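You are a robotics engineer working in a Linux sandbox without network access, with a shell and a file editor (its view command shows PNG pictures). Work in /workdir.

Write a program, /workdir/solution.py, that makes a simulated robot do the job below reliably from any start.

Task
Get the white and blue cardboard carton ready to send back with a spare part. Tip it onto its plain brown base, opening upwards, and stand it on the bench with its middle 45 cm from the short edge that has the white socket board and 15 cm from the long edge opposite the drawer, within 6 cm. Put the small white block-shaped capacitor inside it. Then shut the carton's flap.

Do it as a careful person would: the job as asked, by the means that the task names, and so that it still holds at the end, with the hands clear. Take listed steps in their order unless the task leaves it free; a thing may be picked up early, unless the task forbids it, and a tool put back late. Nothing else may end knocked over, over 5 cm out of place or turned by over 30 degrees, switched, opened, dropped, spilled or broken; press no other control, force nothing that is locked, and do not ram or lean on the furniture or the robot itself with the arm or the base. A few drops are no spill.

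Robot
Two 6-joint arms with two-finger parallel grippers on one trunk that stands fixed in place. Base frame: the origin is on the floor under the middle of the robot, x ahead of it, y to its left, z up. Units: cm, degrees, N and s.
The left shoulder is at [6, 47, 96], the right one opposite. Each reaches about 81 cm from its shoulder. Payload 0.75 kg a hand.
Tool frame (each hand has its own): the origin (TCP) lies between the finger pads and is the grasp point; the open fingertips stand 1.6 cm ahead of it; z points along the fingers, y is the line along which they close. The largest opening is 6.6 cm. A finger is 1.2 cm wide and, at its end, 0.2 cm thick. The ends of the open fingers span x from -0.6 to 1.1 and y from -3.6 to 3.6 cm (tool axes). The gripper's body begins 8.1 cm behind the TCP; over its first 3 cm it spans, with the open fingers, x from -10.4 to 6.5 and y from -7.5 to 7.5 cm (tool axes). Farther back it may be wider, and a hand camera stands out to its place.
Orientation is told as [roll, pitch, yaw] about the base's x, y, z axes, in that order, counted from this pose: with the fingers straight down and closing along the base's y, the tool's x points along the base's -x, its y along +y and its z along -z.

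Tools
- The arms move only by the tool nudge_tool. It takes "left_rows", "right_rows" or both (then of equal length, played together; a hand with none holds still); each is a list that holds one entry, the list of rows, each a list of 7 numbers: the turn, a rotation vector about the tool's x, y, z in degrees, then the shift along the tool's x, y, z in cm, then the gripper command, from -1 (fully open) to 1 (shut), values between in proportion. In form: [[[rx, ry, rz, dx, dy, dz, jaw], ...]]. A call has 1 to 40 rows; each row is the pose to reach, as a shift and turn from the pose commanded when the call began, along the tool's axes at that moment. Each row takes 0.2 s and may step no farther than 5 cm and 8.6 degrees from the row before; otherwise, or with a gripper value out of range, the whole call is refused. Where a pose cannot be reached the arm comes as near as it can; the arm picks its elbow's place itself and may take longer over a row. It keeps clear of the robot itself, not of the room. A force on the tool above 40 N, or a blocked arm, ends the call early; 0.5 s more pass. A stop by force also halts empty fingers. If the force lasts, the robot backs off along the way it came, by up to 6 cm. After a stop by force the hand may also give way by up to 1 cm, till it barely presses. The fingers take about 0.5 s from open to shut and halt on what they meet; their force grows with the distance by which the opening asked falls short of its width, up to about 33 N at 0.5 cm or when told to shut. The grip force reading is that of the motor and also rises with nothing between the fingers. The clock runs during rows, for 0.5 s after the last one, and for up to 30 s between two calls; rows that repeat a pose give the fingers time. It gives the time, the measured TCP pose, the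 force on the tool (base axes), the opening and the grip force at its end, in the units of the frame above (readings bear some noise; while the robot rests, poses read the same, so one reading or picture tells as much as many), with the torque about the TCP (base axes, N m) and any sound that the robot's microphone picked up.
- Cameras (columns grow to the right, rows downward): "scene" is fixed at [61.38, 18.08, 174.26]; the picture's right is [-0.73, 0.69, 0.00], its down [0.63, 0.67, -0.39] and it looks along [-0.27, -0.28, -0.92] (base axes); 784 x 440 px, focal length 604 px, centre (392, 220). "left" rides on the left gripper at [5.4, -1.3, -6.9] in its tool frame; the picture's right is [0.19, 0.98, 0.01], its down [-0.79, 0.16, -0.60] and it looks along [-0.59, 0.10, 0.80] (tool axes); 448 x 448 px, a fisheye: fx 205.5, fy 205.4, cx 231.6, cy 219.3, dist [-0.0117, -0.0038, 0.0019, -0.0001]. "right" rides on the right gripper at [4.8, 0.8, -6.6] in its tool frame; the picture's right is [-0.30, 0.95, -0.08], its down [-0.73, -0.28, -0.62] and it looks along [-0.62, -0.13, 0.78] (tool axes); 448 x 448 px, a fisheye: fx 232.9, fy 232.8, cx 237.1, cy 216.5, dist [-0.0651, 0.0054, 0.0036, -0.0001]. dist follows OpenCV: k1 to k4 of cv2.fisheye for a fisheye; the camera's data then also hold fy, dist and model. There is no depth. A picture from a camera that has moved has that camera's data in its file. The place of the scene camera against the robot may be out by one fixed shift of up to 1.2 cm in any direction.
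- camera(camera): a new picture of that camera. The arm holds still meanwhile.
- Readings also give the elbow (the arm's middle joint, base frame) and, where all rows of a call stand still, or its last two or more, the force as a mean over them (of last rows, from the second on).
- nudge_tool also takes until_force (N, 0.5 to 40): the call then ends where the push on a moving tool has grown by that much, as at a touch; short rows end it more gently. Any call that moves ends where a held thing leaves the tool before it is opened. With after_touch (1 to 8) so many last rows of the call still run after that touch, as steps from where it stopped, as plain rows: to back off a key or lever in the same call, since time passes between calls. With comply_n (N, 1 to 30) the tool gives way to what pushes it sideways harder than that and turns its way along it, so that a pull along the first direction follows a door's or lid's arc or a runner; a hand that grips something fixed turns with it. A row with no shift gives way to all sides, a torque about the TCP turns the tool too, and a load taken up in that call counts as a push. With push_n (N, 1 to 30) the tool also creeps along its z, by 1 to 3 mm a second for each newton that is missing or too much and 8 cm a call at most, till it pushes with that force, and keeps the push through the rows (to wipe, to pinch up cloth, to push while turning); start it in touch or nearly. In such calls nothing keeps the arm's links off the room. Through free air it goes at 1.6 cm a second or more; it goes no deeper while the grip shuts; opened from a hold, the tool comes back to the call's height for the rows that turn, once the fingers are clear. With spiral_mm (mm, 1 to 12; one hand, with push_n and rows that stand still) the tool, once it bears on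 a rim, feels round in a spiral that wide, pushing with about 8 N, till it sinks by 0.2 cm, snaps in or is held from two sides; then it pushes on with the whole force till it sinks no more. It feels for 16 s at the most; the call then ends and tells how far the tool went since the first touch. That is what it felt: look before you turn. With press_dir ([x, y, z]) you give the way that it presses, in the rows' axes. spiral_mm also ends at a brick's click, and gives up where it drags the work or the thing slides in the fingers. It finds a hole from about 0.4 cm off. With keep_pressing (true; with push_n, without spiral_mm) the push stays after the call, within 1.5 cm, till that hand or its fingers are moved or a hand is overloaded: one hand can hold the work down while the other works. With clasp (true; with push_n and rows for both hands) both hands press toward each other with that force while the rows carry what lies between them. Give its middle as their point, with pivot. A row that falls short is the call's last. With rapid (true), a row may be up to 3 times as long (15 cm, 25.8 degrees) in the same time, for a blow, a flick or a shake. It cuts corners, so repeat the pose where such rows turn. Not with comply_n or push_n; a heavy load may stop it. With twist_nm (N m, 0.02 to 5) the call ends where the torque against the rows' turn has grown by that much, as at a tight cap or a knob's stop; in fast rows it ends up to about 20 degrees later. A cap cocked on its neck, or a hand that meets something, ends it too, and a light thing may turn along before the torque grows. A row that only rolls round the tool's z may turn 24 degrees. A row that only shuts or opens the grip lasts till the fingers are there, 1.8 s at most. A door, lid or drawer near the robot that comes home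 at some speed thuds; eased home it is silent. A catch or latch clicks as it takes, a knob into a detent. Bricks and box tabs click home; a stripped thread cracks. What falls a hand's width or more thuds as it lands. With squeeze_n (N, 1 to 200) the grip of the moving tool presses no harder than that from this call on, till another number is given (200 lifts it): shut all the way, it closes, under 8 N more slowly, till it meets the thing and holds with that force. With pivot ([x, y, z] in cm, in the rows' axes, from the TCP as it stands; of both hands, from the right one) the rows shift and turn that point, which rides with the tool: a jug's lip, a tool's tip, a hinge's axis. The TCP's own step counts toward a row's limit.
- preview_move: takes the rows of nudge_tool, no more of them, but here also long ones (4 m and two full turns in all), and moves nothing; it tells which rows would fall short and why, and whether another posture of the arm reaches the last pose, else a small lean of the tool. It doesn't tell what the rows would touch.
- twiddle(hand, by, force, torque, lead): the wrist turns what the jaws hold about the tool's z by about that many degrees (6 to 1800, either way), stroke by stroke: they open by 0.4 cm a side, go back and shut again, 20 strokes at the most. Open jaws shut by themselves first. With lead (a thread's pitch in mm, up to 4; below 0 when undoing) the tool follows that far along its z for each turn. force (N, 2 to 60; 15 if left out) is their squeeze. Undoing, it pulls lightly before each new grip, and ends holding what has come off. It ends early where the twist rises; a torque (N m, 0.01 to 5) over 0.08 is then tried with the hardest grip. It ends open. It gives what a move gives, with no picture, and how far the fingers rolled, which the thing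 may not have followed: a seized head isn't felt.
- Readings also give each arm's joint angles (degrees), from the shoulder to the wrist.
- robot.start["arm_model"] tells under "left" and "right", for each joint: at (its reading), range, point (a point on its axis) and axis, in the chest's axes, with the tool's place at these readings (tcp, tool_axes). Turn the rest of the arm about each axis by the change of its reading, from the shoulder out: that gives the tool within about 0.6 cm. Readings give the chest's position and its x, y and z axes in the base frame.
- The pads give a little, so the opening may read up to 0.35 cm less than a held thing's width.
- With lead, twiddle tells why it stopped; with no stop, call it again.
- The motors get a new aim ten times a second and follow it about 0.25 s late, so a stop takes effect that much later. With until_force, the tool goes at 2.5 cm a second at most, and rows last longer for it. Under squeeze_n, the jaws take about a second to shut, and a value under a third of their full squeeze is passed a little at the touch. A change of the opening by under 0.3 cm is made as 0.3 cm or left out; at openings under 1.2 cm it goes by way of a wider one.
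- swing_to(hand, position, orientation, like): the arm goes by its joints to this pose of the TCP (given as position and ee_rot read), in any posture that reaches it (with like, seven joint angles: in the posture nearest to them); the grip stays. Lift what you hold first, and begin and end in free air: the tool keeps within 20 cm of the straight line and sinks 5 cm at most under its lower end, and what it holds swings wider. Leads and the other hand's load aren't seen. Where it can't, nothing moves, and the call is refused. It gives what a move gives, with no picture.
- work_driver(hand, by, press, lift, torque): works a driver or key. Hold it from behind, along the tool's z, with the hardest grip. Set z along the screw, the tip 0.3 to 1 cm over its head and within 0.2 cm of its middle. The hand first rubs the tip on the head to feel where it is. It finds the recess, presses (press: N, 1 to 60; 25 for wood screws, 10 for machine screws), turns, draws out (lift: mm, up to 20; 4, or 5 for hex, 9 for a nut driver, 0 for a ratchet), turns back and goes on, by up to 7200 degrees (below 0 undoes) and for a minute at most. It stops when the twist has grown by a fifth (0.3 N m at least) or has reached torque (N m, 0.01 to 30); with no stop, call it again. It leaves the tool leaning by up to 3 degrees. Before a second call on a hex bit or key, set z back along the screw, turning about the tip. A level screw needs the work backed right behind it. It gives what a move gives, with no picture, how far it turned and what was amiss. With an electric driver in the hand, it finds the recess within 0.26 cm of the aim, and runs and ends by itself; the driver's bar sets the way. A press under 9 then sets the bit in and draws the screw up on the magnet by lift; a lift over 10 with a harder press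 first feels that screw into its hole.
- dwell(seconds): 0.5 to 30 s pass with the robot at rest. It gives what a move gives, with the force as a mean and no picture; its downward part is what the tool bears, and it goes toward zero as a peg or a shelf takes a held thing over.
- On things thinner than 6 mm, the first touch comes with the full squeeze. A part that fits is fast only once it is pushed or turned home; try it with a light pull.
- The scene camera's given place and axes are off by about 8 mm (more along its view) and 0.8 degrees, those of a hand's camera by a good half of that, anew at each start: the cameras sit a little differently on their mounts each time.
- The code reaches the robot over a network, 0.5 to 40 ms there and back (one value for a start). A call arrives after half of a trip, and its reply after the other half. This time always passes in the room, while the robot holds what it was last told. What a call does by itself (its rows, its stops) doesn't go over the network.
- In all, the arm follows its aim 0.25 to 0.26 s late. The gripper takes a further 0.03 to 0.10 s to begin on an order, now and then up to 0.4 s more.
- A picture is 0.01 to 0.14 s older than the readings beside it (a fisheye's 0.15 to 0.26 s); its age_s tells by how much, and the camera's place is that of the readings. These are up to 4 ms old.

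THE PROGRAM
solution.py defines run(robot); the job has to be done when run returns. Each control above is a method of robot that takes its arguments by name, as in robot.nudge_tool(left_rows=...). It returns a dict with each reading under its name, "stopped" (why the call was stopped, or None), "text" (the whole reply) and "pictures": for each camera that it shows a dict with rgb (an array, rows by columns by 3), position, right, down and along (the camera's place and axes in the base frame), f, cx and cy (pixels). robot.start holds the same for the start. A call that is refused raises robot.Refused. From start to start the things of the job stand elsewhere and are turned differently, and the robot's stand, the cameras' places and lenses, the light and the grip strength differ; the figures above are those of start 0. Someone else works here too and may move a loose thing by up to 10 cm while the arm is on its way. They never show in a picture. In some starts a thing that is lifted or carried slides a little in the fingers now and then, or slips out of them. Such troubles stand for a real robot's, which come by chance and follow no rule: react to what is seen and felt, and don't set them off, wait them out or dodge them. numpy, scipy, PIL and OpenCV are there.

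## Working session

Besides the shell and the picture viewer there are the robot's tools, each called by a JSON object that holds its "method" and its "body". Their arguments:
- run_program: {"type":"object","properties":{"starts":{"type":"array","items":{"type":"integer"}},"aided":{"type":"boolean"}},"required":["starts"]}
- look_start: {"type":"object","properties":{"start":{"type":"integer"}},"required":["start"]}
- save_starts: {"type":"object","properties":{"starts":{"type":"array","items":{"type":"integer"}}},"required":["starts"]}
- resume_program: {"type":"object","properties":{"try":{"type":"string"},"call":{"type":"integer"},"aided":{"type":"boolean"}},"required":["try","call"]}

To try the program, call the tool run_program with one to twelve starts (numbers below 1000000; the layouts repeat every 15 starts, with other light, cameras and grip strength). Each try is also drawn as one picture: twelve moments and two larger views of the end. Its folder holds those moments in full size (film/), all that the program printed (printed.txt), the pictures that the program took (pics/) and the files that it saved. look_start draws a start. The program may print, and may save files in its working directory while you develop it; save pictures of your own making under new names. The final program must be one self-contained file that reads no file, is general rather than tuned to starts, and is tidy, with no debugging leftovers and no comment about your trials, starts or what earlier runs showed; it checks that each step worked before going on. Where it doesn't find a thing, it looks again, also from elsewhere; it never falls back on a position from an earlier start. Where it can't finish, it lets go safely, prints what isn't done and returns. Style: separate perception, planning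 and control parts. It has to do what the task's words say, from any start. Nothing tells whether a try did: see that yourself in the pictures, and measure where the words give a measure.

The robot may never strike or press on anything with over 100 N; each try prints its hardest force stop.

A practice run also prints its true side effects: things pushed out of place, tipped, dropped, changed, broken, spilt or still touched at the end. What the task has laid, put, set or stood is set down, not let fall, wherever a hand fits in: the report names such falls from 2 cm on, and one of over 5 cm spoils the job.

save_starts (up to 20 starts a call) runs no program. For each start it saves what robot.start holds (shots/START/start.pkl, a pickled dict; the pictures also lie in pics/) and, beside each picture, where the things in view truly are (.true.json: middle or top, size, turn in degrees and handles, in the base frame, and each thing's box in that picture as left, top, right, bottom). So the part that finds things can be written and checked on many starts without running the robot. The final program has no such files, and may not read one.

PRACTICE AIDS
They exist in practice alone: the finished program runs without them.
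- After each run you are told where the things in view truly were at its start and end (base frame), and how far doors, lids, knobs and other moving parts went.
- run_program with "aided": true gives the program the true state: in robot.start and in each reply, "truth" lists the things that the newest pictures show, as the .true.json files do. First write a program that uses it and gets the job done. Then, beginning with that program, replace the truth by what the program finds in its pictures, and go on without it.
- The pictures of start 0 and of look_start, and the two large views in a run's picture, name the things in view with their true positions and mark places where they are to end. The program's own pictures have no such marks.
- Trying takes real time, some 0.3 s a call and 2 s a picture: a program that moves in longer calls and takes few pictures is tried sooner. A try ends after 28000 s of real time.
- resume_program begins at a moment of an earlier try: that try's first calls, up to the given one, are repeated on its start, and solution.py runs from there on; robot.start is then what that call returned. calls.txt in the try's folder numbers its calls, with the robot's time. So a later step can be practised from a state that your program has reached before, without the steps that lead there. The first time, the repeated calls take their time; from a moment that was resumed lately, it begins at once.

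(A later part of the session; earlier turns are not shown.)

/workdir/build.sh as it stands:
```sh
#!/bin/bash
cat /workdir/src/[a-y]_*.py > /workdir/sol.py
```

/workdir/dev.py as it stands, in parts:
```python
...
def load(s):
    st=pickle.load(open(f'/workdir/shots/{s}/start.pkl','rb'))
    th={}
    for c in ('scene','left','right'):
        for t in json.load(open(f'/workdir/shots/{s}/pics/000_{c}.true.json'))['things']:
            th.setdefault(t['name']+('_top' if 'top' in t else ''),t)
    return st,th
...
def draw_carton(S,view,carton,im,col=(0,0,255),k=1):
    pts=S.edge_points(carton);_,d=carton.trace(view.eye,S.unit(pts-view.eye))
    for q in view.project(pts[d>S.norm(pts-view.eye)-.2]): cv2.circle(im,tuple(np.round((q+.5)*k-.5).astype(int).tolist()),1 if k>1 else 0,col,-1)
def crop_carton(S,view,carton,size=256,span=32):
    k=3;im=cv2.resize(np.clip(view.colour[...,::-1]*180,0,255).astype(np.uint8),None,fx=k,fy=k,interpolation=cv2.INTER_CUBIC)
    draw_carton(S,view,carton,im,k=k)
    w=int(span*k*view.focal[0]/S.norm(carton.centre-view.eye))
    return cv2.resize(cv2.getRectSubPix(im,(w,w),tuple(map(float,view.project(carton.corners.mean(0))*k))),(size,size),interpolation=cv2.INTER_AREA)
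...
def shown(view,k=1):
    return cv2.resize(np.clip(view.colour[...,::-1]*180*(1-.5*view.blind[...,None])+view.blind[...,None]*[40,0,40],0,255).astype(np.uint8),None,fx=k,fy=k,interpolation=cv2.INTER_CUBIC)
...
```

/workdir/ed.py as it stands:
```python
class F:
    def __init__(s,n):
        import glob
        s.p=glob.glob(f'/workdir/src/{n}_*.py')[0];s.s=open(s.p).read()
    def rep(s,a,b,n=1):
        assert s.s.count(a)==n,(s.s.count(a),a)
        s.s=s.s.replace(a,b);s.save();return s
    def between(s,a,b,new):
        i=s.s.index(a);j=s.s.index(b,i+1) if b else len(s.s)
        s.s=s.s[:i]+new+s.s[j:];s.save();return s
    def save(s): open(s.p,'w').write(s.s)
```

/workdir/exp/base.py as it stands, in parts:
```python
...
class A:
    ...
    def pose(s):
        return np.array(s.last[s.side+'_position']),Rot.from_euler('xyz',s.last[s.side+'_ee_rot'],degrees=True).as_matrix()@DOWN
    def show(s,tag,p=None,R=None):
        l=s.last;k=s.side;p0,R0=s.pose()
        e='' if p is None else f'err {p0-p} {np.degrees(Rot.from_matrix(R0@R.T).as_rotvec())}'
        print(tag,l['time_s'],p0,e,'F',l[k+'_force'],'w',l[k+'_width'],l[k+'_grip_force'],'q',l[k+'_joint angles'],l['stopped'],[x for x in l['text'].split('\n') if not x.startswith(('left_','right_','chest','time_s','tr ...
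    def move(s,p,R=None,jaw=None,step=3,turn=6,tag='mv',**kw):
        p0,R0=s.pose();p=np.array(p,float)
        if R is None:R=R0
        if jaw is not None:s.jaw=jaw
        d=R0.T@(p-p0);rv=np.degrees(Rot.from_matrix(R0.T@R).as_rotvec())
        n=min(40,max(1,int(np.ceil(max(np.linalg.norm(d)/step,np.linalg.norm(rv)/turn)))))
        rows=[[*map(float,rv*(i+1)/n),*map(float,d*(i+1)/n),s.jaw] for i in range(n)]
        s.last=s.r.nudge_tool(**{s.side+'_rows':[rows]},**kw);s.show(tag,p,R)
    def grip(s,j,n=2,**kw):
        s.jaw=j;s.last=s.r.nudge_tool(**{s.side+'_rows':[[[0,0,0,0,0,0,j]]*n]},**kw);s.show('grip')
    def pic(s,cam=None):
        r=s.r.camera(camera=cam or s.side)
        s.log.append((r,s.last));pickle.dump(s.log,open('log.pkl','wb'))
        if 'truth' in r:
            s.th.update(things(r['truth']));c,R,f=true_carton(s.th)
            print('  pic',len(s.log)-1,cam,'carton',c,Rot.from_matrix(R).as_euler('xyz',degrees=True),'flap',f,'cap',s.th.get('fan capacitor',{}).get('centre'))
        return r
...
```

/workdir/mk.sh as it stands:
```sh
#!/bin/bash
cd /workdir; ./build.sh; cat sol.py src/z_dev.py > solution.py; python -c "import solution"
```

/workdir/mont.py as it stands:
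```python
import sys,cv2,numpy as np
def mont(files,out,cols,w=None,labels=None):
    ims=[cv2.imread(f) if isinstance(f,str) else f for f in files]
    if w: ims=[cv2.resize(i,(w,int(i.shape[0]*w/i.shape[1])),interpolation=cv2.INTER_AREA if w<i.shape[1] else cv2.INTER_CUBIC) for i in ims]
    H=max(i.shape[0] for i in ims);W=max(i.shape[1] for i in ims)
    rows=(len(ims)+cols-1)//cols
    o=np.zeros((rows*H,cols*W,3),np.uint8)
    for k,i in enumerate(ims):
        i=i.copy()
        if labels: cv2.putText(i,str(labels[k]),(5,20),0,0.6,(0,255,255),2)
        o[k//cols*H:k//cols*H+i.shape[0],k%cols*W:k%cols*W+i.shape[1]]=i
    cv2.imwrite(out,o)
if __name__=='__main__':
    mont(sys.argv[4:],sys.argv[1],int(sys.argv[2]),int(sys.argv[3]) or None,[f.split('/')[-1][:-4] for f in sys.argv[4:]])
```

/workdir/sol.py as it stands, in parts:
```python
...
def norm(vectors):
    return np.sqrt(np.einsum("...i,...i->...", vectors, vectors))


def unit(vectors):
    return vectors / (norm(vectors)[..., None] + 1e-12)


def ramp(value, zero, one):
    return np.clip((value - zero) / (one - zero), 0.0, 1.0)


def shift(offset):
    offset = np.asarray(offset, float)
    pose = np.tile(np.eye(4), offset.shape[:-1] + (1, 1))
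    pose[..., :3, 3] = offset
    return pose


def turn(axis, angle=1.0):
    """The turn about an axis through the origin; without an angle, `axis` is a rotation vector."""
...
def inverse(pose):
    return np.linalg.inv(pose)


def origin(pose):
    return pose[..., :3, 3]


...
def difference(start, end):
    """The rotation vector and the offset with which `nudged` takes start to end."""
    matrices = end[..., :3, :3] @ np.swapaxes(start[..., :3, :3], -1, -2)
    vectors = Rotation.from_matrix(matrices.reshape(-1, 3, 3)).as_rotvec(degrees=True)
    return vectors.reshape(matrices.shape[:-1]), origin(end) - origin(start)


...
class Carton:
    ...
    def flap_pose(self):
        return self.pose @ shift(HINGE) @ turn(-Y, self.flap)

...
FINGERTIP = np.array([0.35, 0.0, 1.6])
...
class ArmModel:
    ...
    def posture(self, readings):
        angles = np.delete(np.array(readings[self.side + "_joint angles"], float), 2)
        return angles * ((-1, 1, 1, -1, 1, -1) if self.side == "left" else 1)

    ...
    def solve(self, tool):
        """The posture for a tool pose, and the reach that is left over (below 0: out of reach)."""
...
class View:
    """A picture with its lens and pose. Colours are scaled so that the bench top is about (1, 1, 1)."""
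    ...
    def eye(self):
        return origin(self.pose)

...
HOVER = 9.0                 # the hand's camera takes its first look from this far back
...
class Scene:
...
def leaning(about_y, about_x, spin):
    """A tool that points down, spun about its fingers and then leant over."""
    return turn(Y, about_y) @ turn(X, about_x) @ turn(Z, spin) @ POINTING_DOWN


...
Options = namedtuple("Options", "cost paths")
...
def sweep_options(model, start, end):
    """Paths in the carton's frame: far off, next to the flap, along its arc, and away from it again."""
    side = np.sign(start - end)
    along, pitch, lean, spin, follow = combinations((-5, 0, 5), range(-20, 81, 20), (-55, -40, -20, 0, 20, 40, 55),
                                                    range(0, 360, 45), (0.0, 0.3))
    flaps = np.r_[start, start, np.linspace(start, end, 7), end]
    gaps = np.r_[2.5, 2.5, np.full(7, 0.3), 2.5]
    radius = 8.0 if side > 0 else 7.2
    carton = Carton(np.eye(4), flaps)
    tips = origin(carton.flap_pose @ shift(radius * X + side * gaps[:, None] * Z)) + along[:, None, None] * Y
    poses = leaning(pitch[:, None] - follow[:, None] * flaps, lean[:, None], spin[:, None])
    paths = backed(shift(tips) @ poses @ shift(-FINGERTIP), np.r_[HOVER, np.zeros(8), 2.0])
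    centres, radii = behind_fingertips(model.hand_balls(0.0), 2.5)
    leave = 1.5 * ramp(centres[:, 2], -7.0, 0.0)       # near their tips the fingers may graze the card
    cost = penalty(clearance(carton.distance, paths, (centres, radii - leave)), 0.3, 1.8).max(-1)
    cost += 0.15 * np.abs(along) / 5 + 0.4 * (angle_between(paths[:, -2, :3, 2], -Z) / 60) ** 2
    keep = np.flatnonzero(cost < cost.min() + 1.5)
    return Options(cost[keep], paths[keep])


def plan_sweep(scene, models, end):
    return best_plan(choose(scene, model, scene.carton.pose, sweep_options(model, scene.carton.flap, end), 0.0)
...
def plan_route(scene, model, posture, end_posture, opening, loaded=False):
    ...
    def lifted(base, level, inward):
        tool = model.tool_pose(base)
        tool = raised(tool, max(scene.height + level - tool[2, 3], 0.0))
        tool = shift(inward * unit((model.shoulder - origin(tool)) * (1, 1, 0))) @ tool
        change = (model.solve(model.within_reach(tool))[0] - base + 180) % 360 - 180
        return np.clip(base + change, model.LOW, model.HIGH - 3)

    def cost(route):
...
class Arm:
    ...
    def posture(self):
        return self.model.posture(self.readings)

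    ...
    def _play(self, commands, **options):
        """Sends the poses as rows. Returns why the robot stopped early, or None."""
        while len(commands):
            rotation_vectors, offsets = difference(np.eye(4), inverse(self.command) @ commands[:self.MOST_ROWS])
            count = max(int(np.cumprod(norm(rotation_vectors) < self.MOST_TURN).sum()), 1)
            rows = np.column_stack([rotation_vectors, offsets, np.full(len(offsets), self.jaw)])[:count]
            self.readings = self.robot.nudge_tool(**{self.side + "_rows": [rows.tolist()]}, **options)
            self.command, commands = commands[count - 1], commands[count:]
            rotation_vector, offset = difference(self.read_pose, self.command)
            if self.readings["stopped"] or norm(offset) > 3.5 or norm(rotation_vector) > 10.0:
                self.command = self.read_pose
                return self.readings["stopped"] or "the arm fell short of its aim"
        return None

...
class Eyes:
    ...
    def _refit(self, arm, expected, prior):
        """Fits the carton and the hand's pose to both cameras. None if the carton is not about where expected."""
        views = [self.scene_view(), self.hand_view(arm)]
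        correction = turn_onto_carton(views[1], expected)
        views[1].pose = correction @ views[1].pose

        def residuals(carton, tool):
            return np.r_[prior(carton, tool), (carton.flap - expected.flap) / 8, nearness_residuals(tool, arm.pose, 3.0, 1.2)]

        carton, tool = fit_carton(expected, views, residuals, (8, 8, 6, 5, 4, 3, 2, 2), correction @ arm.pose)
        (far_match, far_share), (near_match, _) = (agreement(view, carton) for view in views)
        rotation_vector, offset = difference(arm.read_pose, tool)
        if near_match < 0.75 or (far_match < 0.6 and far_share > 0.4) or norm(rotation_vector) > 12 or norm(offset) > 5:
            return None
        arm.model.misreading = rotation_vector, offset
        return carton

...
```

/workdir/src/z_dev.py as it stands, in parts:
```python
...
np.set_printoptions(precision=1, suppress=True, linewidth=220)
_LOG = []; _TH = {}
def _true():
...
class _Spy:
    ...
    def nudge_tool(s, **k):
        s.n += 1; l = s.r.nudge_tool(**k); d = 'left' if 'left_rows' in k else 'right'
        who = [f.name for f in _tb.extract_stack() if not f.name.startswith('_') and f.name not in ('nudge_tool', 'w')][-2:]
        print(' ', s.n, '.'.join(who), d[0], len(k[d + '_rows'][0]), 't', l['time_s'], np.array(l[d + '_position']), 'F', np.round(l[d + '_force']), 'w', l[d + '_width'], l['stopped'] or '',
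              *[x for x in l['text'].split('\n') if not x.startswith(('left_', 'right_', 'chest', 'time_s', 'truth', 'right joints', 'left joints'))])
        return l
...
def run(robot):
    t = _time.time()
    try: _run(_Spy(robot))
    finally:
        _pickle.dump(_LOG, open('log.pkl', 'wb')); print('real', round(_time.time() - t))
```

View /workdir/runs/012_start0/film.png

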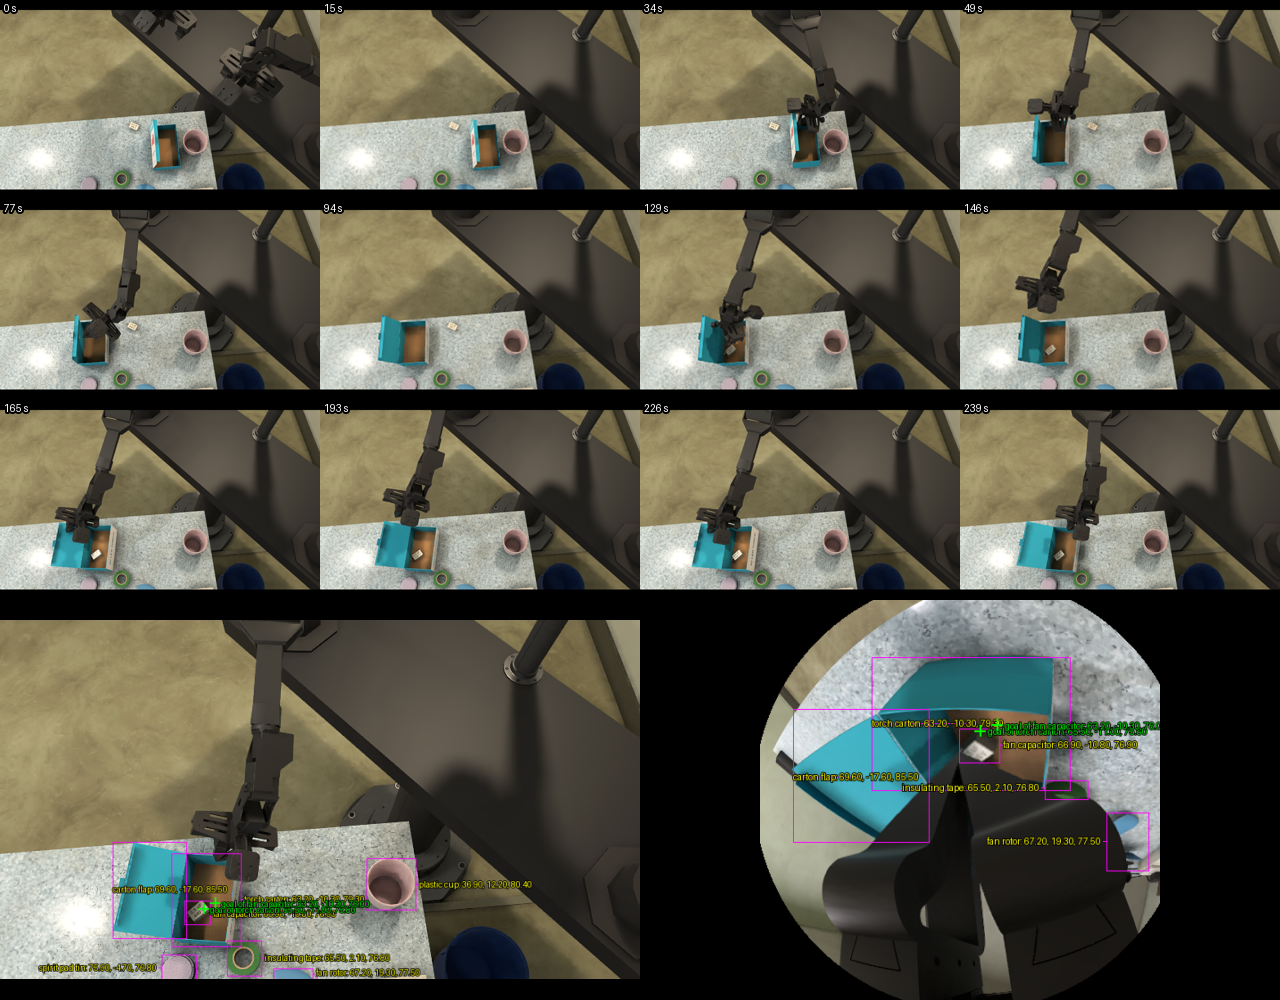

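```bash
cd /workdir && python - <<'E'
from ed import F
F('e').between('''    flaps = np.r_[start, start,''','''    centres, radii = behind''','''    flaps = np.r_[start, start, start, np.linspace(start, end, 7), end]
    gaps = np.r_[3.0, 3.0, 3.0, np.full(7, 0.3), 3.0]
    radius = 8.0 if side > 0 else 7.2
    carton = Carton(np.eye(4), flaps)
    tips = origin(carton.flap_pose @ shift(radius * X + side * gaps[:, None] * Z)) + along[:, None, None] * Y
    poses = leaning(pitch[:, None] - follow[:, None] * flaps, lean[:, None], spin[:, None])
    outward, _, normal = carton.flap_pose[0, :3, :3].T
    backward = -poses[:, 0, :3, 2]
    past_the_edge = unit(backward - np.outer(backward @ normal, normal) + 0.3 * outward)
    tips[:, :2] += HOVER * np.array([[1.0], [0.4]]) * past_the_edge[:, None]
    paths = shift(tips) @ poses @ shift(-FINGERTIP)
''').rep('''    return Options(cost[keep], paths[keep])


def plan_sweep''','''    return Options(cost[keep], np.delete(paths[keep], 1, axis=1))


def plan_sweep''').rep('''        tool = shift(inward * unit((model.shoulder - origin(tool)) * (1, 1, 0))) @ tool
''','''        homeward = (model.shoulder - origin(tool)) * (1, 1, 0)
        tool = shift(inward * ramp(norm(homeward), 30.0, 45.0) * unit(homeward)) @ tool
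''')
F('f').rep('''            self.command, commands = commands[count - 1], commands[count:]
            rotation_vector, offset = difference(self.read_pose, self.command)
            if self.readings["stopped"] or norm(offset) > 3.5 or norm(rotation_vector) > 10.0:
                self.command = self.read_pose
                return self.readings["stopped"] or "the arm fell short of its aim"
''','''            sent, commands = commands[:count], commands[count:]
            stopped = self.readings["stopped"]
            rotation_vector, offset = difference(self.read_pose, sent[-1])
            if stopped and "row's line" in stopped:
                self.command = sent[norm(origin(sent) - origin(self.read_pose)).argmin()]
                return stopped
            if stopped or norm(offset) > 3.5 or norm(rotation_vector) > 10.0:
                self.command = self.read_pose
                return stopped or "the arm fell short of its aim"
            self.command = sent[-1]
''')
F('g').rep('norm(rotation_vector) > 12','norm(rotation_vector) > 16')
F('z').rep('''_LOG = []; _TH = {}''','''_LOG = []; _TH = {}; _Q = []
_say = print
def print(*a):
    with open('trace.txt', 'a') as f: _say(*a, file=f)
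    if str(a[0])[0] != ' ' and str(a[0]) not in ('SURVEY', 'PLAN'): _say(*a)''').rep('''        who = [f.name''','''        arm = _JOB.arms[d]; R = np.array(k[d + '_rows'][0]); _Q.append((s.n, d, arm.model.solve(arm.command @ shift(R[:, 3:6]) @ turn(R[:, :3]))[0], arm.model.posture(l), l['stopped']))
        who = [f.name''').rep("l['stopped'] or '',","(l['stopped'] or '').replace('the force on the tool changed by as much as was asked', 'TOUCH').split('; the comm')[0],").rep("'truth', 'right joints'","'truth', 'stopped in', 'right joints'").rep("_pickle.dump(_LOG, open('log.pkl', 'wb'));","_pickle.dump(_LOG, open('log.pkl', 'wb')); _pickle.dump(_Q, open('q.pkl', 'wb'));")
E
./mk.sh; grep -v "^  [0-9]" runs/012_start3/printed.txt | head -30 | cut -c1-190
```

```text
SURVEY 1 [55.8 -3.9 82.9] tilt 88.6 flap 92.4 | true low 75.3 tilt 88.1 flap 92.7 err [ 1.1 -0.7 -0.4][0.3 0.5 1.6] bench 77.1 miss 17.4 cup [13.8 20.2]
PLAN carry the carton right 1.9 z [ 0.  -0.7 -0.7]
  refit 3 [100.  94. 100.  82.] [55.8 -3.9 82.9] tilt 88.4 flap 91.4 | true low 75.3 tilt 88.1 flap 92.7 err [ 1.  -0.7 -0.4][0.3 0.5 1.6] mis [ 4.3  3.8 -3.7] [ 0.9 -0.8  2.6]
  refit 5 [100.  81.  99.  65.] [55.8 -3.9 82.9] tilt 88.6 flap 90.4 | true low 75.3 tilt 88.1 flap 92.7 err [ 1.  -0.6 -0.5][0.3 0.5 1.6] mis [ 4.5  4.8 -3.8] [ 1.1 -0.7  2.6]
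  refit 7 [100.  52. 100.  36.] [55.8 -3.9 82.9] tilt 88.6 flap 90.3 | true low 75.3 tilt 88.1 flap 92.7 err [ 1.  -0.6 -0.5][0.3 0.5 1.6] mis [ 4.3  5.2 -4. ] [ 1.2 -0.8  2.7]
  refit 9 [100.  53.  99.  19.] [55.3 -4.2 83.7] tilt 89.5 flap 90.9 | true low 75.5 tilt 89.1 flap 91.2 err [ 0.7 -0.2  0.1][0.3 0.4 2. ] mis [ 4.4  5.7 -3.6] [ 1.3 -0.8  3. ]
  refit 11 [100.  55.  99.  19.] [ 63.3 -16.4  82.1] tilt 0.5 flap 91.0 | true low 76.9 tilt 0.6 flap 91.4 err [ 1.   0.2 -0.3][0.3 0.5 1.7] mis [ 4.7  5.3 -5.3] [ 1.  -0.2  2.5]
  refit 13 [99. 53. 99. 19.] [ 63.8 -17.   83.3] tilt 1.6 flap 91.6 | true low 77.8 tilt 1.7 flap 91.4 err [ 0.9 -0.3 -0.5][0.2 0.4 1.8] mis [ 4.7  5.  -5.6] [ 0.8 -0.3  2.5]
SURVEY 14 [ 64.1 -16.8  80.6] tilt 0.3 flap 91.3 | true low 75.2 tilt 0.8 flap 91.4 err [ 0.2  0.7 -0.5][0.3 0.5 1.9] bench 77.1 miss 3.3 cup [13.8 20.2]
PLAN open the flap wider right 0.4 z [-0.7  0.  -0.7]
  refit 16 [ 99.  75. 100.  70.] [ 64.1 -16.8  80.6] tilt 0.1 flap 91.6 | true low 75.2 tilt 0.8 flap 91.4 err [ 0.1  0.8 -0.6][0.3 0.5 1.9] mis [ 5.8  2.7 -6.3] [ 0.7 -0.9  1.9]
  refit 18 [ 99.  50. 100.  56.] [ 64.  -16.8  80.6] tilt 0.1 flap 91.8 | true low 75.2 tilt 0.8 flap 91.4 err [ 0.1  0.7 -0.7][0.2 0.5 1.9] mis [ 6.1  2.7 -6.3] [ 0.7 -1.   1.9]
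SURVEY 19 [ 64.  -16.8  80.5] tilt 0.2 flap 118.8 | true low 75.2 tilt 0.8 flap 117.4 err [ 0.2  0.7 -0.7][0.2 0.5 1.8] bench 77.1 miss 3.3 cup [13.8 20.2]
  drop 0.5
PLAN take the capacitor right 0.4 z [ 0.  0. -1.]
  drop 0.5
  refit 23 [98. 29. 96. 67.] [ 63.9 -16.9  80.6] tilt 0.1 flap 119.6 | true low 75.2 tilt 0.8 flap 117.4 err [ 0.1  0.8 -0.5][0.1 0.4 1.9] mis [ 5.6  2.2 -6.1] [ 0.  -0.3  1.5]
  refit 25 [99. 30. 96. 52.] [ 64.1 -16.9  80.6] tilt 0.3 flap 121.7 | true low 75.4 tilt 0.8 flap 118.6 err [ 0.  -0.5 -0.7][0.2 0.4 1.7] mis [ 6.   1.3 -6. ] [-0.  -0.4  1.4]
  refit 27 [98. 26. 99. 63.] [ 64.5 -16.9  80.6] tilt 0.2 flap 120.8 | true low 75.2 tilt 0.8 flap 117.0 err [ 0.   1.  -0.3][-0.1  0.4  1.9] mis [ 5.7  2.6 -6.2] [-0.3 -0.3  1.5]
SURVEY 28 [ 64.9 -16.8  80.5] tilt 0.3 flap 118.5 | true low 75.2 tilt 0.8 flap 117.0 err [ 0.2  0.6 -0.2][0.3 0.5 1.8] bench 77.1 miss 2.5 cup [13.8 20.2]
PLAN shut the flap right 1.5 z [-0.9 -0.  -0.5]
  refit 30 [ 99.  38. 100.  52.] [ 64.8 -16.9  80.6] tilt 0.3 flap 119.3 | true low 75.2 tilt 0.8 flap 117.0 err [-0.   0.5 -0.2][0.2 0.4 1.9] mis [ 7.   2.3 -5.4] [ 0.4 -1.2  1.4]
  refit 32 [100.  24.  99.  22.] [ 64.9 -16.9  80.6] tilt 0.1 flap 134.3 | true low 75.2 tilt 0.8 flap 135.9 err [ 0.1  0.7 -0.5][0.3 0.4 1.9] mis [ 6.7  0.9 -5.4] [ 1.2 -1.2  2.7]
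SURVEY 33 [ 64.3 -17.2  80.5] tilt 0.2 flap 150.5 | true low 75.2 tilt 0.8 flap 150.0 err [ 0.2  0.6 -0.8][0.3 0.5 1.8] bench 77.1 miss 3.1 cup [13.8 20.2]
PLAN shut the flap right 1.7 z [-0.9  0.  -0.5]
  refit 35 [100.  35.  99.  51.] [ 64.2 -17.3  80.6] tilt 0.2 flap 151.7 | true low 75.2 tilt 0.8 flap 150.0 err [ 0.1  0.6 -0.6][0.2 0.4 1.9] mis [ 5.8  0.6 -5.6] [ 0.3 -0.8  1.4]
  refit 37 [94. 34. 90. 23.] [ 64.3 -17.   80.6] tilt 0.2 flap 152.0 | true low 75.3 tilt 20.7 flap 150.0 err [ -0.3 -20.6  -3.8][-1.2  0.7  0.3] mis [ 7.3  0.3 -5.5] [ 0.1 -1.2  1.3]
SURVEY 38 [ 64.1 -17.2  80.5] tilt 0.3 flap 150.8 | true low 75.2 tilt 0.8 flap 150.0 err [ 0.2  0.6 -0.3][0.2 0.4 1.8] bench 77.1 miss 3.2 cup [13.8 20.2]
PLAN shut the flap right 2.1 z [-0.9  0.  -0.5]
  refit 40 [100.  36. 100.  47.] [ 64.1 -17.2  80.6] tilt 0.2 flap 151.1 | true low 75.2 tilt 0.8 flap 150.0 err [ 0.2  0.6 -0.2][0.2 0.4 1.9] mis [ 6.7 -0.3 -4.7] [ 0.2 -1.   1.2]
```

{"method": "run_program", "body": {"starts": [1,9], "aided": true}}

```text
start 1: the program ran to its end; ended at 202 s after 122 calls; force stops 0; side effects: torch box flap is still touched; picture: runs/013_start1/film.png
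truly, at the start (base frame, cm): torch carton middle [50.8, 63.1, 81.3], turned 123.0 degrees; bench back strip top [77.4, 35.8, 76.2], turned 140.0 degrees; fan capacitor middle [38.9, 54.2, 77.1], turned -2.0 degrees; torch carton top [49.0, 65.8, 81.2], turned 123.0 degrees; carton flap middle [55.6, 55.5, 76.6], turned to 87.8 degrees (shut 0.0, open 150.0)
truly, at the end (base frame, cm): torch carton middle [61.7, 50.4, 79.6], turned 66.0 degrees; bench back strip top [77.4, 35.8, 76.2], turned 140.0 degrees; torch carton top [61.7, 50.4, 76.4], turned 66.0 degrees; carton flap middle [61.9, 50.8, 83.1], turned to -0.0 degrees (shut 0.0, open 150.0); insulating tape middle [62.1, 68.1, 77.2], turned 153.0 degrees; spirit pad tin middle [69.5, 60.7, 77.2], turned 131.0 degrees; plastic cup middle [39.7, 74.8, 80.7], turned 176.0 degrees; tape roll middle [82.7, 65.5, 78.5], turned 144.0 degrees; fan rotor middle [63.5, 88.1, 77.9], turned -149.0 degrees; glass fuse middle [88.5, 60.3, 76.5], turned -141.0 degrees; red screwdriver middle [85.5, 87.1, 77.1], turned 42.0 degrees; glass fuse middle [94.7, 47.8, 76.5], turned -167.0 degrees; torch barrel middle [94.7, 74.2, 77.6], turned -159.0 degrees
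truly, parts that move: carton flap turns from 0 (shut) to 150 (open) degrees: 87.8 at the start, -0 to 119.3 on the way, -0 at the end; iron mains switch turns from -12 (shut) to 12 (open) degrees: -12 at the start, -12 to -12 on the way, -12 at the end
Setback: the arm fell short of its aim
Setback: the arm fell short of its aim
Setback: the arm fell short of its aim
real 199

start 9: the program crashed; ended at 32 s after 16 calls; force stops 0; side effects: torch box on the floor; torch box was dropped, not set down; picture: runs/013_start9/film.png
truly, at the start (base frame, cm): torch carton middle [55.0, -2.3, 80.3], turned 136.0 degrees; bench back strip top [82.5, -31.4, 75.3], turned 136.0 degrees; fan capacitor middle [42.0, -5.6, 76.2], turned -169.0 degrees; torch carton top [52.6, 0.0, 80.3], turned 136.0 degrees; carton flap middle [61.3, -8.4, 76.8], turned to 74.8 degrees (shut 0.0, open 150.0); plastic cup middle [46.8, 10.2, 79.8], turned 118.0 degrees
truly, at the end (base frame, cm): torch carton middle [58.6, -46.7, 5.2], turned -73.0 degrees; fan capacitor middle [42.0, -5.6, 76.2], turned -169.0 degrees; torch carton top [59.3, -48.8, 7.6], turned -73.0 degrees; carton flap middle [55.5, -36.7, 2.8], turned to 100.5 degrees (shut 0.0, open 150.0)
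truly, parts that move: carton flap turns from 0 (shut) to 150 (open) degrees: 74.8 at the start, 74.8 to 100.5 on the way, 100.5 at the end; iron mains switch turns from -12 (shut) to 12 (open) degrees: -12 at the start, -12 to -12 on the way, -12 at the end
Setback: the carton is no longer where it was
real 36
Traceback (most recent call last):
  File "solution.py", line 1545, in run
    try: _run(_Spy(robot))
         ~~~~^^^^^^^^^^^^^
  File "solution.py", line 1478, in run
    Job(robot).do()
    ~~~~~~~~~~~~~^^
  File "solution.py", line 1364, in do
    self.eyes.survey(self.scene)
    ~~~~~~~~~~~~~~~~^^^^^^^^^^^^
  File "solution.py", line 1515, in w
    r = f(*a, **k); after(r, *a); return r
  File "solution.py", line 1299, in survey
    scene.clutter.update(view, scene.carton)
    ~~~~~~~~~~~~~~~~~~~~^^^^^^^^^^^^^^^^^^^^
  File "solution.py", line 762, in update
    hidden |= carton.trace(view.eye, unit(self.grid - view.eye))[0] >= 0
              ^^^^^^^^^^^^
AttributeError: 'NoneType' object has no attribute 'trace'
```

```bash
cd /workdir && cat runs/013_start9/trace.txt | cut -c1-220; sed -n '/shut the flap/,$p' runs/013_start1/trace.txt | cut -c1-220
```

```text
  1 park.swing l 17 t 3.9 [ 19.3  47.3 118.4] F [ 8. -2. 11.] w 6.6 
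  2 park.swing r 17 t 7.8 [ 19.4 -47.1 118.5] F [ 5.  3. 11.] w 6.6 
SURVEY 1 [55.7 -3.2 81.8] tilt 89.3 flap 73.7 | true low 75.3 tilt 90.3 flap 74.8 err [-0.7 -0.7  0.6][ 0.7 -0.9  1.5] bench 76.7 miss 18.1 cup [12.2 17.8]
PLAN carry the carton right 2.8 z [-0.2 -0.8 -0.5]
  5 stand_carton.grip r 3 t 15.3 [ 19.3 -47.2 118.5] F [5. 3. 9.] w 4.0 
  6 travel.swing r 25 t 21.0 [ 58.1 -18.2  89.4] F [-15.  -5.   5.] w 4.0 
  refit 3 [100. 100. 100.  80.] [55.7 -3.2 81.8] tilt 89.4 flap 74.3 | true low 75.3 tilt 90.3 flap 74.8 err [-0.5 -0.7  0.6][ 0.7 -0.9  1.5] mis [-1.2 -0.2  1.4] [ 0.4 -0.4  0.5]
  9 approach_carton.glide r 8 t 23.4 [60.  -9.2 87. ] F [-16.  -8.   7.] w 4.0 
  refit 5 [100.  77. 100.  52.] [55.7 -3.2 81.8] tilt 89.4 flap 74.5 | true low 75.3 tilt 90.3 flap 74.8 err [-0.5 -0.7  0.6][ 0.7 -0.9  1.5] mis [-1.4 -0.2  1.5] [ 0.4 -0.5  0.5]
  12 stand_carton.glide r 10 t 26.3 [58.1 -3.  86.3] F [-15. -10.   8.] w 4.0 
  refit 7 [100.  73.  27.  42.] NONE mis [-1.4 -0.2  1.5] [ 0.4 -0.5  0.5]
Setback: the carton is no longer where it was
  15 park.swing r 26 t 32.4 [ 19.5 -47.1 118.5] F [7. 2. 9.] w 4.0  heard: thud, thud
real 36
PLAN shut the flap left 0.1 z [ 0.3  0.  -0.9]
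  72 shut_flap.grip l 3 t 116.7 [ 18.9  47.  118.5] F [ 6. -3.  8.] w 0.0 
  73 travel.swing l 19 t 121.1 [ 40.5  42.9 107.2] F [-8.  6. -2.] w 0.0 
  74 travel.swing l 9 t 123.5 [54.1 35.8 97.3] F [-15.   8.  -0.] w 0.0 
  refit 30 [ 98. 100.  98.  96.] [60.2 51.7 80.4] tilt 0.2 flap 120.5 | true low 76.2 tilt 0.2 flap 119.3 err [ 0.3 -0.1  0.8][-1.4  0.1  0.7] mis [ 3.9 -2.5 -2.5] [-0.8 -1.6  1.2]
  77 approach_carton.glide l 8 t 126.0 [56.  41.1 89.2] F [ 2. -2.  5.] w 0.0 
  refit 32 [98. 98. 96. 93.] [60.2 51.7 80.4] tilt 0.3 flap 120.2 | true low 76.2 tilt 0.2 flap 119.3 err [ 0.5 -0.2  0.8][-1.4  0.1  0.7] mis [ 3.8 -2.3 -3.4] [-0.9 -1.5  1.2]
  80 settle.glide l 3 t 127.6 [55.7 41.4 88.5] F [-2.  1.  5.] w 0.0 
  81 shut_flap.glide l 25 t 133.1 [61.3 54.2 86.8] F [-21.  -0.   0.] w 0.0 
  82 touch.glide l 3 t 134.3 [62.1 55.  85.7] F [-23.  -2.   0.] w 0.0 
  83 shut_flap.touch l 8 t 135.9 [62.2 55.1 85. ] F [-7. -1. -2.] w 0.0 stopped in row 5 (left hand): TOUCH
  84 shut_flap.glide l 3 t 137.0 [61.5 55.1 85.6] F [ 4. -1. -8.] w 0.0 
  85 park.swing l 18 t 141.4 [ 27.4  48.2 118.6] F [9. 1. 9.] w 0.0 
  86 park.swing l 4 t 142.7 [ 19.1  47.  118.8] F [ 5.  2. 10.] w 0.0 
SURVEY 33 [60.5 51.7 82.1] tilt 11.2 flap 0.7 | true low 76.2 tilt 0.3 flap 4.6 err [ -1.3 -11.1   0.3][-1.1 -0.   2.4] bench 76.9 miss 0.4 cup [13.4 19. ]
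PLAN carry the carton left 7.9 z [-0.2 -0.  -1. ]
  88 stand_carton.grip l 3 t 147.4 [ 19.1  47.  118.8] F [ 6. -3.  9.] w 4.0 
  89 travel.swing l 19 t 151.9 [57.4 62.  98. ] F [-25. -10.  -7.] w 4.0 
  refit 35 [99. 82. 90. 93.] [60.4 51.6 82. ] tilt 10.0 flap 5.5 | true low 76.2 tilt 0.3 flap 4.6 err [-1.2 -9.8  0.1][-1.2 -0.1  2.3] mis [ 4.7 -4.3 -1.2] [-2.3 -0.6  1. ]
  92 approach_carton.glide l 8 t 154.4 [60.4 59.5 88.4] F [-28.  -9.  -3.] w 4.0 
  refit 37 [98. 67. 89. 87.] [60.4 51.6 81.8] tilt 9.0 flap 2.7 | true low 76.2 tilt 0.3 flap 4.6 err [-0.9 -8.9  0.3][-1.2 -0.1  2.1] mis [ 4.  -7.2 -0.2] [-2.4 -0.4  1.5]
  95 settle.glide l 3 t 155.9 [60.2 58.8 87.7] F [-30.  -9.  -2.] w 4.0 
  96 stand_carton.glide l 9 t 158.3 [61.3 58.7 84.6] F [-30.  -6.  17.] w 4.12  heard: thud
  refit 39 [99. 59. 87. 83.] [60.7 51.7 81.8] tilt 8.6 flap -0.2 | true low 76.1 tilt 0.7 flap -0.0 err [ 0.1 -8.9  0.8][-1.4  0.1  2.2] mis [ 3.6 -8.7  0. ] [-2.2 -0.3  1.6]
  99 settle.glide l 3 t 159.8 [61.3 58.7 84.6] F [-23.  -4.  16.] w 4.0 
Setback: the arm fell short of its aim
  100 park.swing l 22 t 164.9 [ 20.6  46.8 117.8] F [7. 2. 9.] w 4.0 
SURVEY 40 [59.7 50.5 81.7] tilt 8.2 flap 0.4 | true low 76.2 tilt 0.1 flap -0.0 err [-0.9 -8.2  0.8][-1.3  0.1  2. ] bench 76.9 miss 1.4 cup [13.4 19. ]
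PLAN carry the carton left 8.3 z [-0.2  0.  -1. ]
  102 travel.swing l 17 t 172.4 [ 48.5  52.2 109.9] F [-19.  -5. -10.] w 4.0 
  103 travel.swing l 10 t 174.9 [58.1 59.  93.5] F [-18.  -6.  -0.] w 4.0 
  refit 42 [98. 66. 93. 82.] [59.7 50.4 81.7] tilt 8.6 flap 0.4 | true low 76.2 tilt 0.1 flap -0.0 err [-1.6 -8.5  0.9][-1.3  0.   2. ] mis [ 5.5 -6.9 -0.1] [-3.  -0.1  1.5]
  106 approach_carton.glide l 6 t 177.0 [58.6 57.8 84.6] F [28. 10.  0.] w 4.0 
Setback: the arm fell short of its aim
  107 park.swing l 15 t 180.7 [ 39.3  48.8 114.4] F [13.  4.  8.] w 4.0 
  108 park.swing l 11 t 183.6 [ 18.6  46.9 118.8] F [6. 1. 8.] w 4.0 
SURVEY 43 [59.8 50.4 81.8] tilt 9.4 flap 0.2 | true low 76.2 tilt 0.1 flap -0.0 err [-1.2 -9.3  0.7][-1.2  0.   2.1] bench 76.9 miss 1.4 cup [13.4 19. ]
PLAN carry the carton left 8.5 z [ 0.  -0.2 -1. ]
  110 travel.swing l 19 t 191.5 [51.  57.2 96.5] F [-14.  -4.  -2.] w 4.0 
  refit 45 [ 97.  78.  94. 100.] [59.7 50.5 81.8] tilt 8.9 flap -1.0 | true low 76.2 tilt 0.1 flap -0.0 err [-0.4 -8.9  0.9][-1.3  0.1  2.1] mis [ 4.4 -7.4 -0.4] [-3.5 -0.   0.4]
  113 approach_carton.glide l 8 t 194.1 [55.6 56.2 88.1] F [-16.  -4.  -2.] w 4.0 
  refit 47 [82. 63. 85. 88.] [59.7 50.5 81.8] tilt 8.9 flap -1.0 | true low 76.2 tilt 0.1 flap -0.0 err [-0.2 -8.9  1. ][-1.3  0.1  2.1] mis [ 3.6 -8.7 -0.9] [-2.6  0.1  1. ]
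  116 settle.glide l 4 t 195.8 [54.2 56.2 86.4] F [15.  5. -1.] w 4.0 
  117 settle.glide l 3 t 196.9 [53.9 56.2 87. ] F [19.  6. -4.] w 4.0 
  118 settle.glide l 3 t 198.1 [54.  56.1 87.2] F [ 7.  2. -7.] w 4.0 
  119 stand_carton.glide l 9 t 200.4 [55.9 56.  84.3] F [-17.  -2.   5.] w 3.98 
  refit 49 [95. 62. 87. 63.] [59.8 50.5 81.8] tilt 8.9 flap -0.9 | true low 76.2 tilt 0.4 flap -0.0 err [ 0.2 -9.1  1. ][-1.2  0.1  2.1] mis [ 3.4 -8.5 -1.2] [-2.1 -0.1  1.3]
  122 settle.glide l 4 t 202.4 [56.4 56.1 84.2] F [-12.  -2.  19.] w 4.0 
Setback: the arm fell short of its aim
real 199
```

View /workdir/runs/013_start9/film.png

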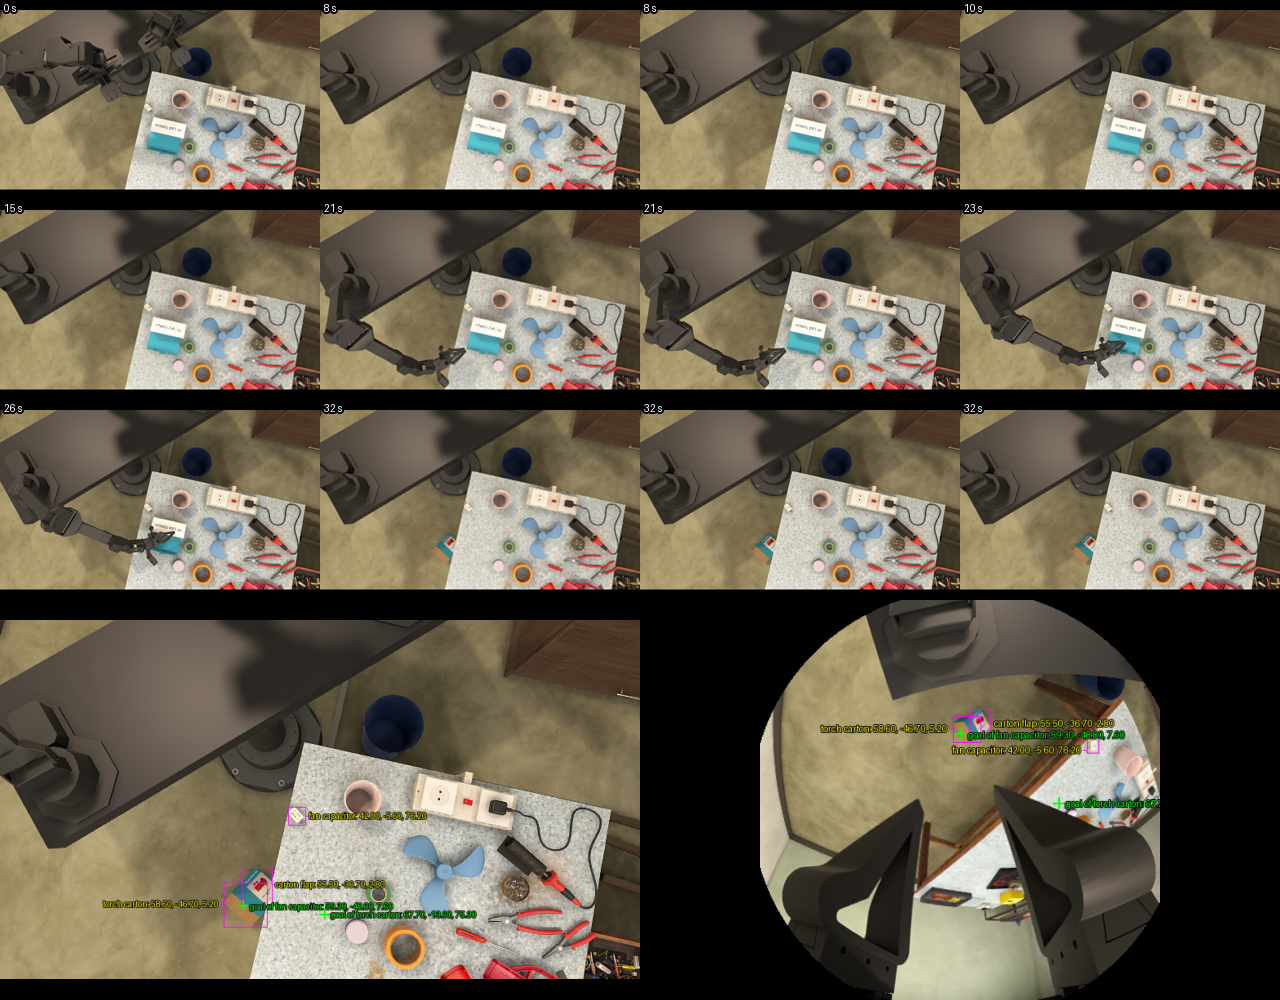

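```bash
cd /workdir && cat >> dev.py <<'E'
_logs={}
def log(run):
    if run not in _logs:
        _logs.clear();_logs[run]=pickle.load(open(glob.glob(f'/workdir/runs/{run.replace("_","_start") if "start" not in run else run}/log.pkl')[0],'rb'))
    return _logs[run]
def log_view(S,e):
    v=S.View(e['pic']);v.pose=e['pose'].copy();v.blind=e['blind'].astype(np.float32);return v
E
cat > show.py <<'E'
from dev import *
import sol as S
from mont import mont
ims=[];lab=[]
for a in sys.argv[1:]:
    run,ks=a.split(':');L=log(run)
    for k in ks.split(','):
        raw=k.endswith('r');k=int(k.rstrip('r'));e=L[k];v=log_view(S,e);lab.append(f'{run}:{k}')
        f=e.get('fit') or e.get('expected') or (L[min(k+1,len(L)-1)].get('fit')) or L[min(k+1,len(L)-1)]['scene'][1:3];c=S.Carton(*f[:2])
        if e['side'] and e.get('fit'): v.pose=f[2]@S.inverse(e['tool'])@v.pose
        if raw: ims.append(np.ascontiguousarray(e['pic']['rgb'][...,::-1]))
        elif e['side']: im=shown(v,2);draw_carton(S,v,c,im,k=2);ims.append(im)
        else: ims.append(crop_carton(S,v,c,448,40))
mont(ims,'v/a.png',min(4,len(ims)),380,lab)
E
python show.py 013_9:3r,5r,7r,7 013_1:33,35,37,40
```

```text
(no output)
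```

View /workdir/v/a.png

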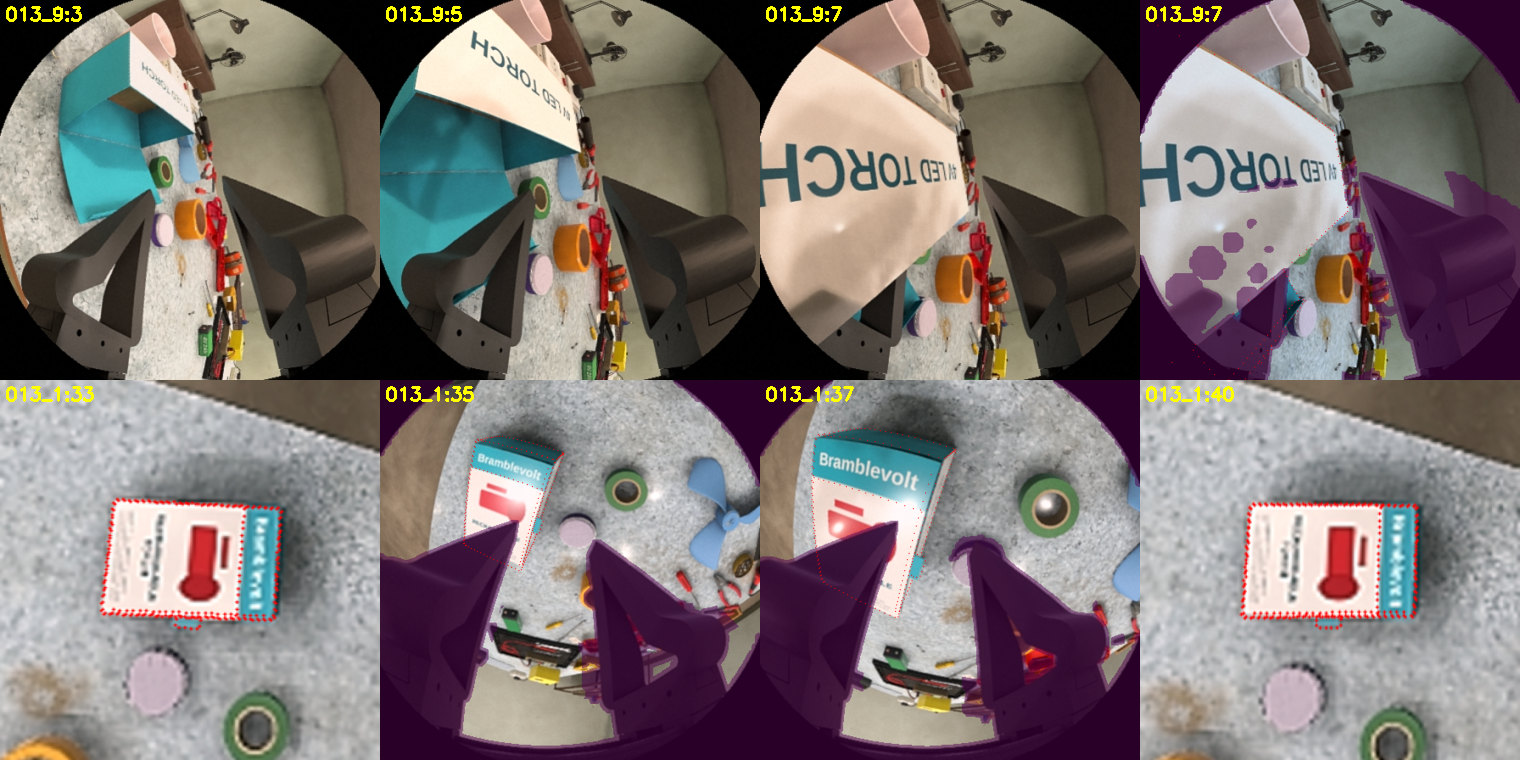

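```bash
cd /workdir && cat > t11.py <<'E'
import pickle,sys,numpy as np
np.set_printoptions(precision=2,suppress=True,linewidth=200)
for run in sys.argv[1:]:
    Q=pickle.load(open(f'runs/{run}/q.pkl','rb'));hist={};rows=[]
    for n,d,c,q,st in Q:
        hist[d]=np.vstack([hist.get(d,c[:1]),c])
        if st or n>95: continue
        h=hist[d][::-1];sg=[]
        for j in range(6):
            dv=h[0,j]-h[:,j];i=np.argmax(np.abs(dv)>2.5)
            sg.append(np.sign(dv[i]) if i and (dv[:i]*np.sign(dv[i])).min()>-.1 else 0)
        rows.append((c[-1]-q,sg))
    E=np.array([r[0] for r in rows]);G=np.array([r[1] for r in rows])
    for j in range(6): print(run,j,'+',E[G[:,j]>0,j][:9],'-',E[G[:,j]<0,j][:9])
E
python t11.py 013_start1 013_start9
cat exp/base.py > solution.py; cat >> solution.py <<'E'
def run(robot):
    a=A(robot,'left');a.jaw=1;a.grip(1);a.pic('scene')
    for i in range(9):
        a.move(a.pose()[0]-[0,0,.3],step=.15);a.pic('scene')
E
sed -i "s/,'q',l\[k+'_joint angles'\]//; s/cam,'carton',c,Rot.from_matrix(R).as_euler('xyz',degrees=True),/cam,/" solution.py
```

```text
013_start1 0 + [-0.6  -0.6   0.03  0.25  0.25  0.27  0.17  0.07  0.15] - [-2.4  -2.1  -0.41 -0.32 -1.1  -1.1  -0.3  -0.5  -0.01]
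013_start1 1 + [ 0.56 -0.05 -0.14 -0.09 -0.34  0.49  0.05  0.56  1.11] - [ 0.   -0.8   0.1  -2.33 -2.29 -2.23 -1.83 -2.36 -1.99]
013_start1 2 + [-0.    0.6  -0.1   0.51  0.56  0.59  0.49  0.73  1.8 ] - [-0.83 -0.02 -0.04 -0.01  0.56  2.12  0.82  0.88 -0.14]
013_start1 3 + [0.24 0.49 0.8  0.5  0.3  0.12 0.1  0.5  0.4 ] - [-0.06 -0.16  0.04 -0.13  0.16  0.17  0.42  0.12  0.13]
013_start1 4 + [ 0.2   0.2  -1.24 -0.8  -0.8  -0.99 -0.7  -0.7   0.73] - [-0.07 -0.22 -0.09 -0.09 -0.5  -0.25 -2.23 -1.27 -1.8 ]
013_start1 5 + [-0.4  -0.5  -0.68  0.13  0.35  0.21  0.25  0.05 -0.09] - [-0.44 -0.34 -0.4  -0.5  -2.3  -1.6   0.11 -0.03 -1.1 ]
013_start9 0 + [-3.7   0.07  0.11  0.08] - [2.8 3.1 3.4]
013_start9 1 + [0.13 0.19 0.41] - [ 0.  -0.1 -0.1 -0.4]
013_start9 2 + [-0.2  0.  -0.1  0.2] - [-0.36 -0.09 -0.49]
013_start9 3 + [-0.42  0.45 -0.22] - [-2.1]
013_start9 4 + [0.1 0.1 0.1] - [-0.63 -0.51 -0.3 ]
013_start9 5 + [-2.5  -0.71  2.5 ] - [1.9  2.   0.15]
```

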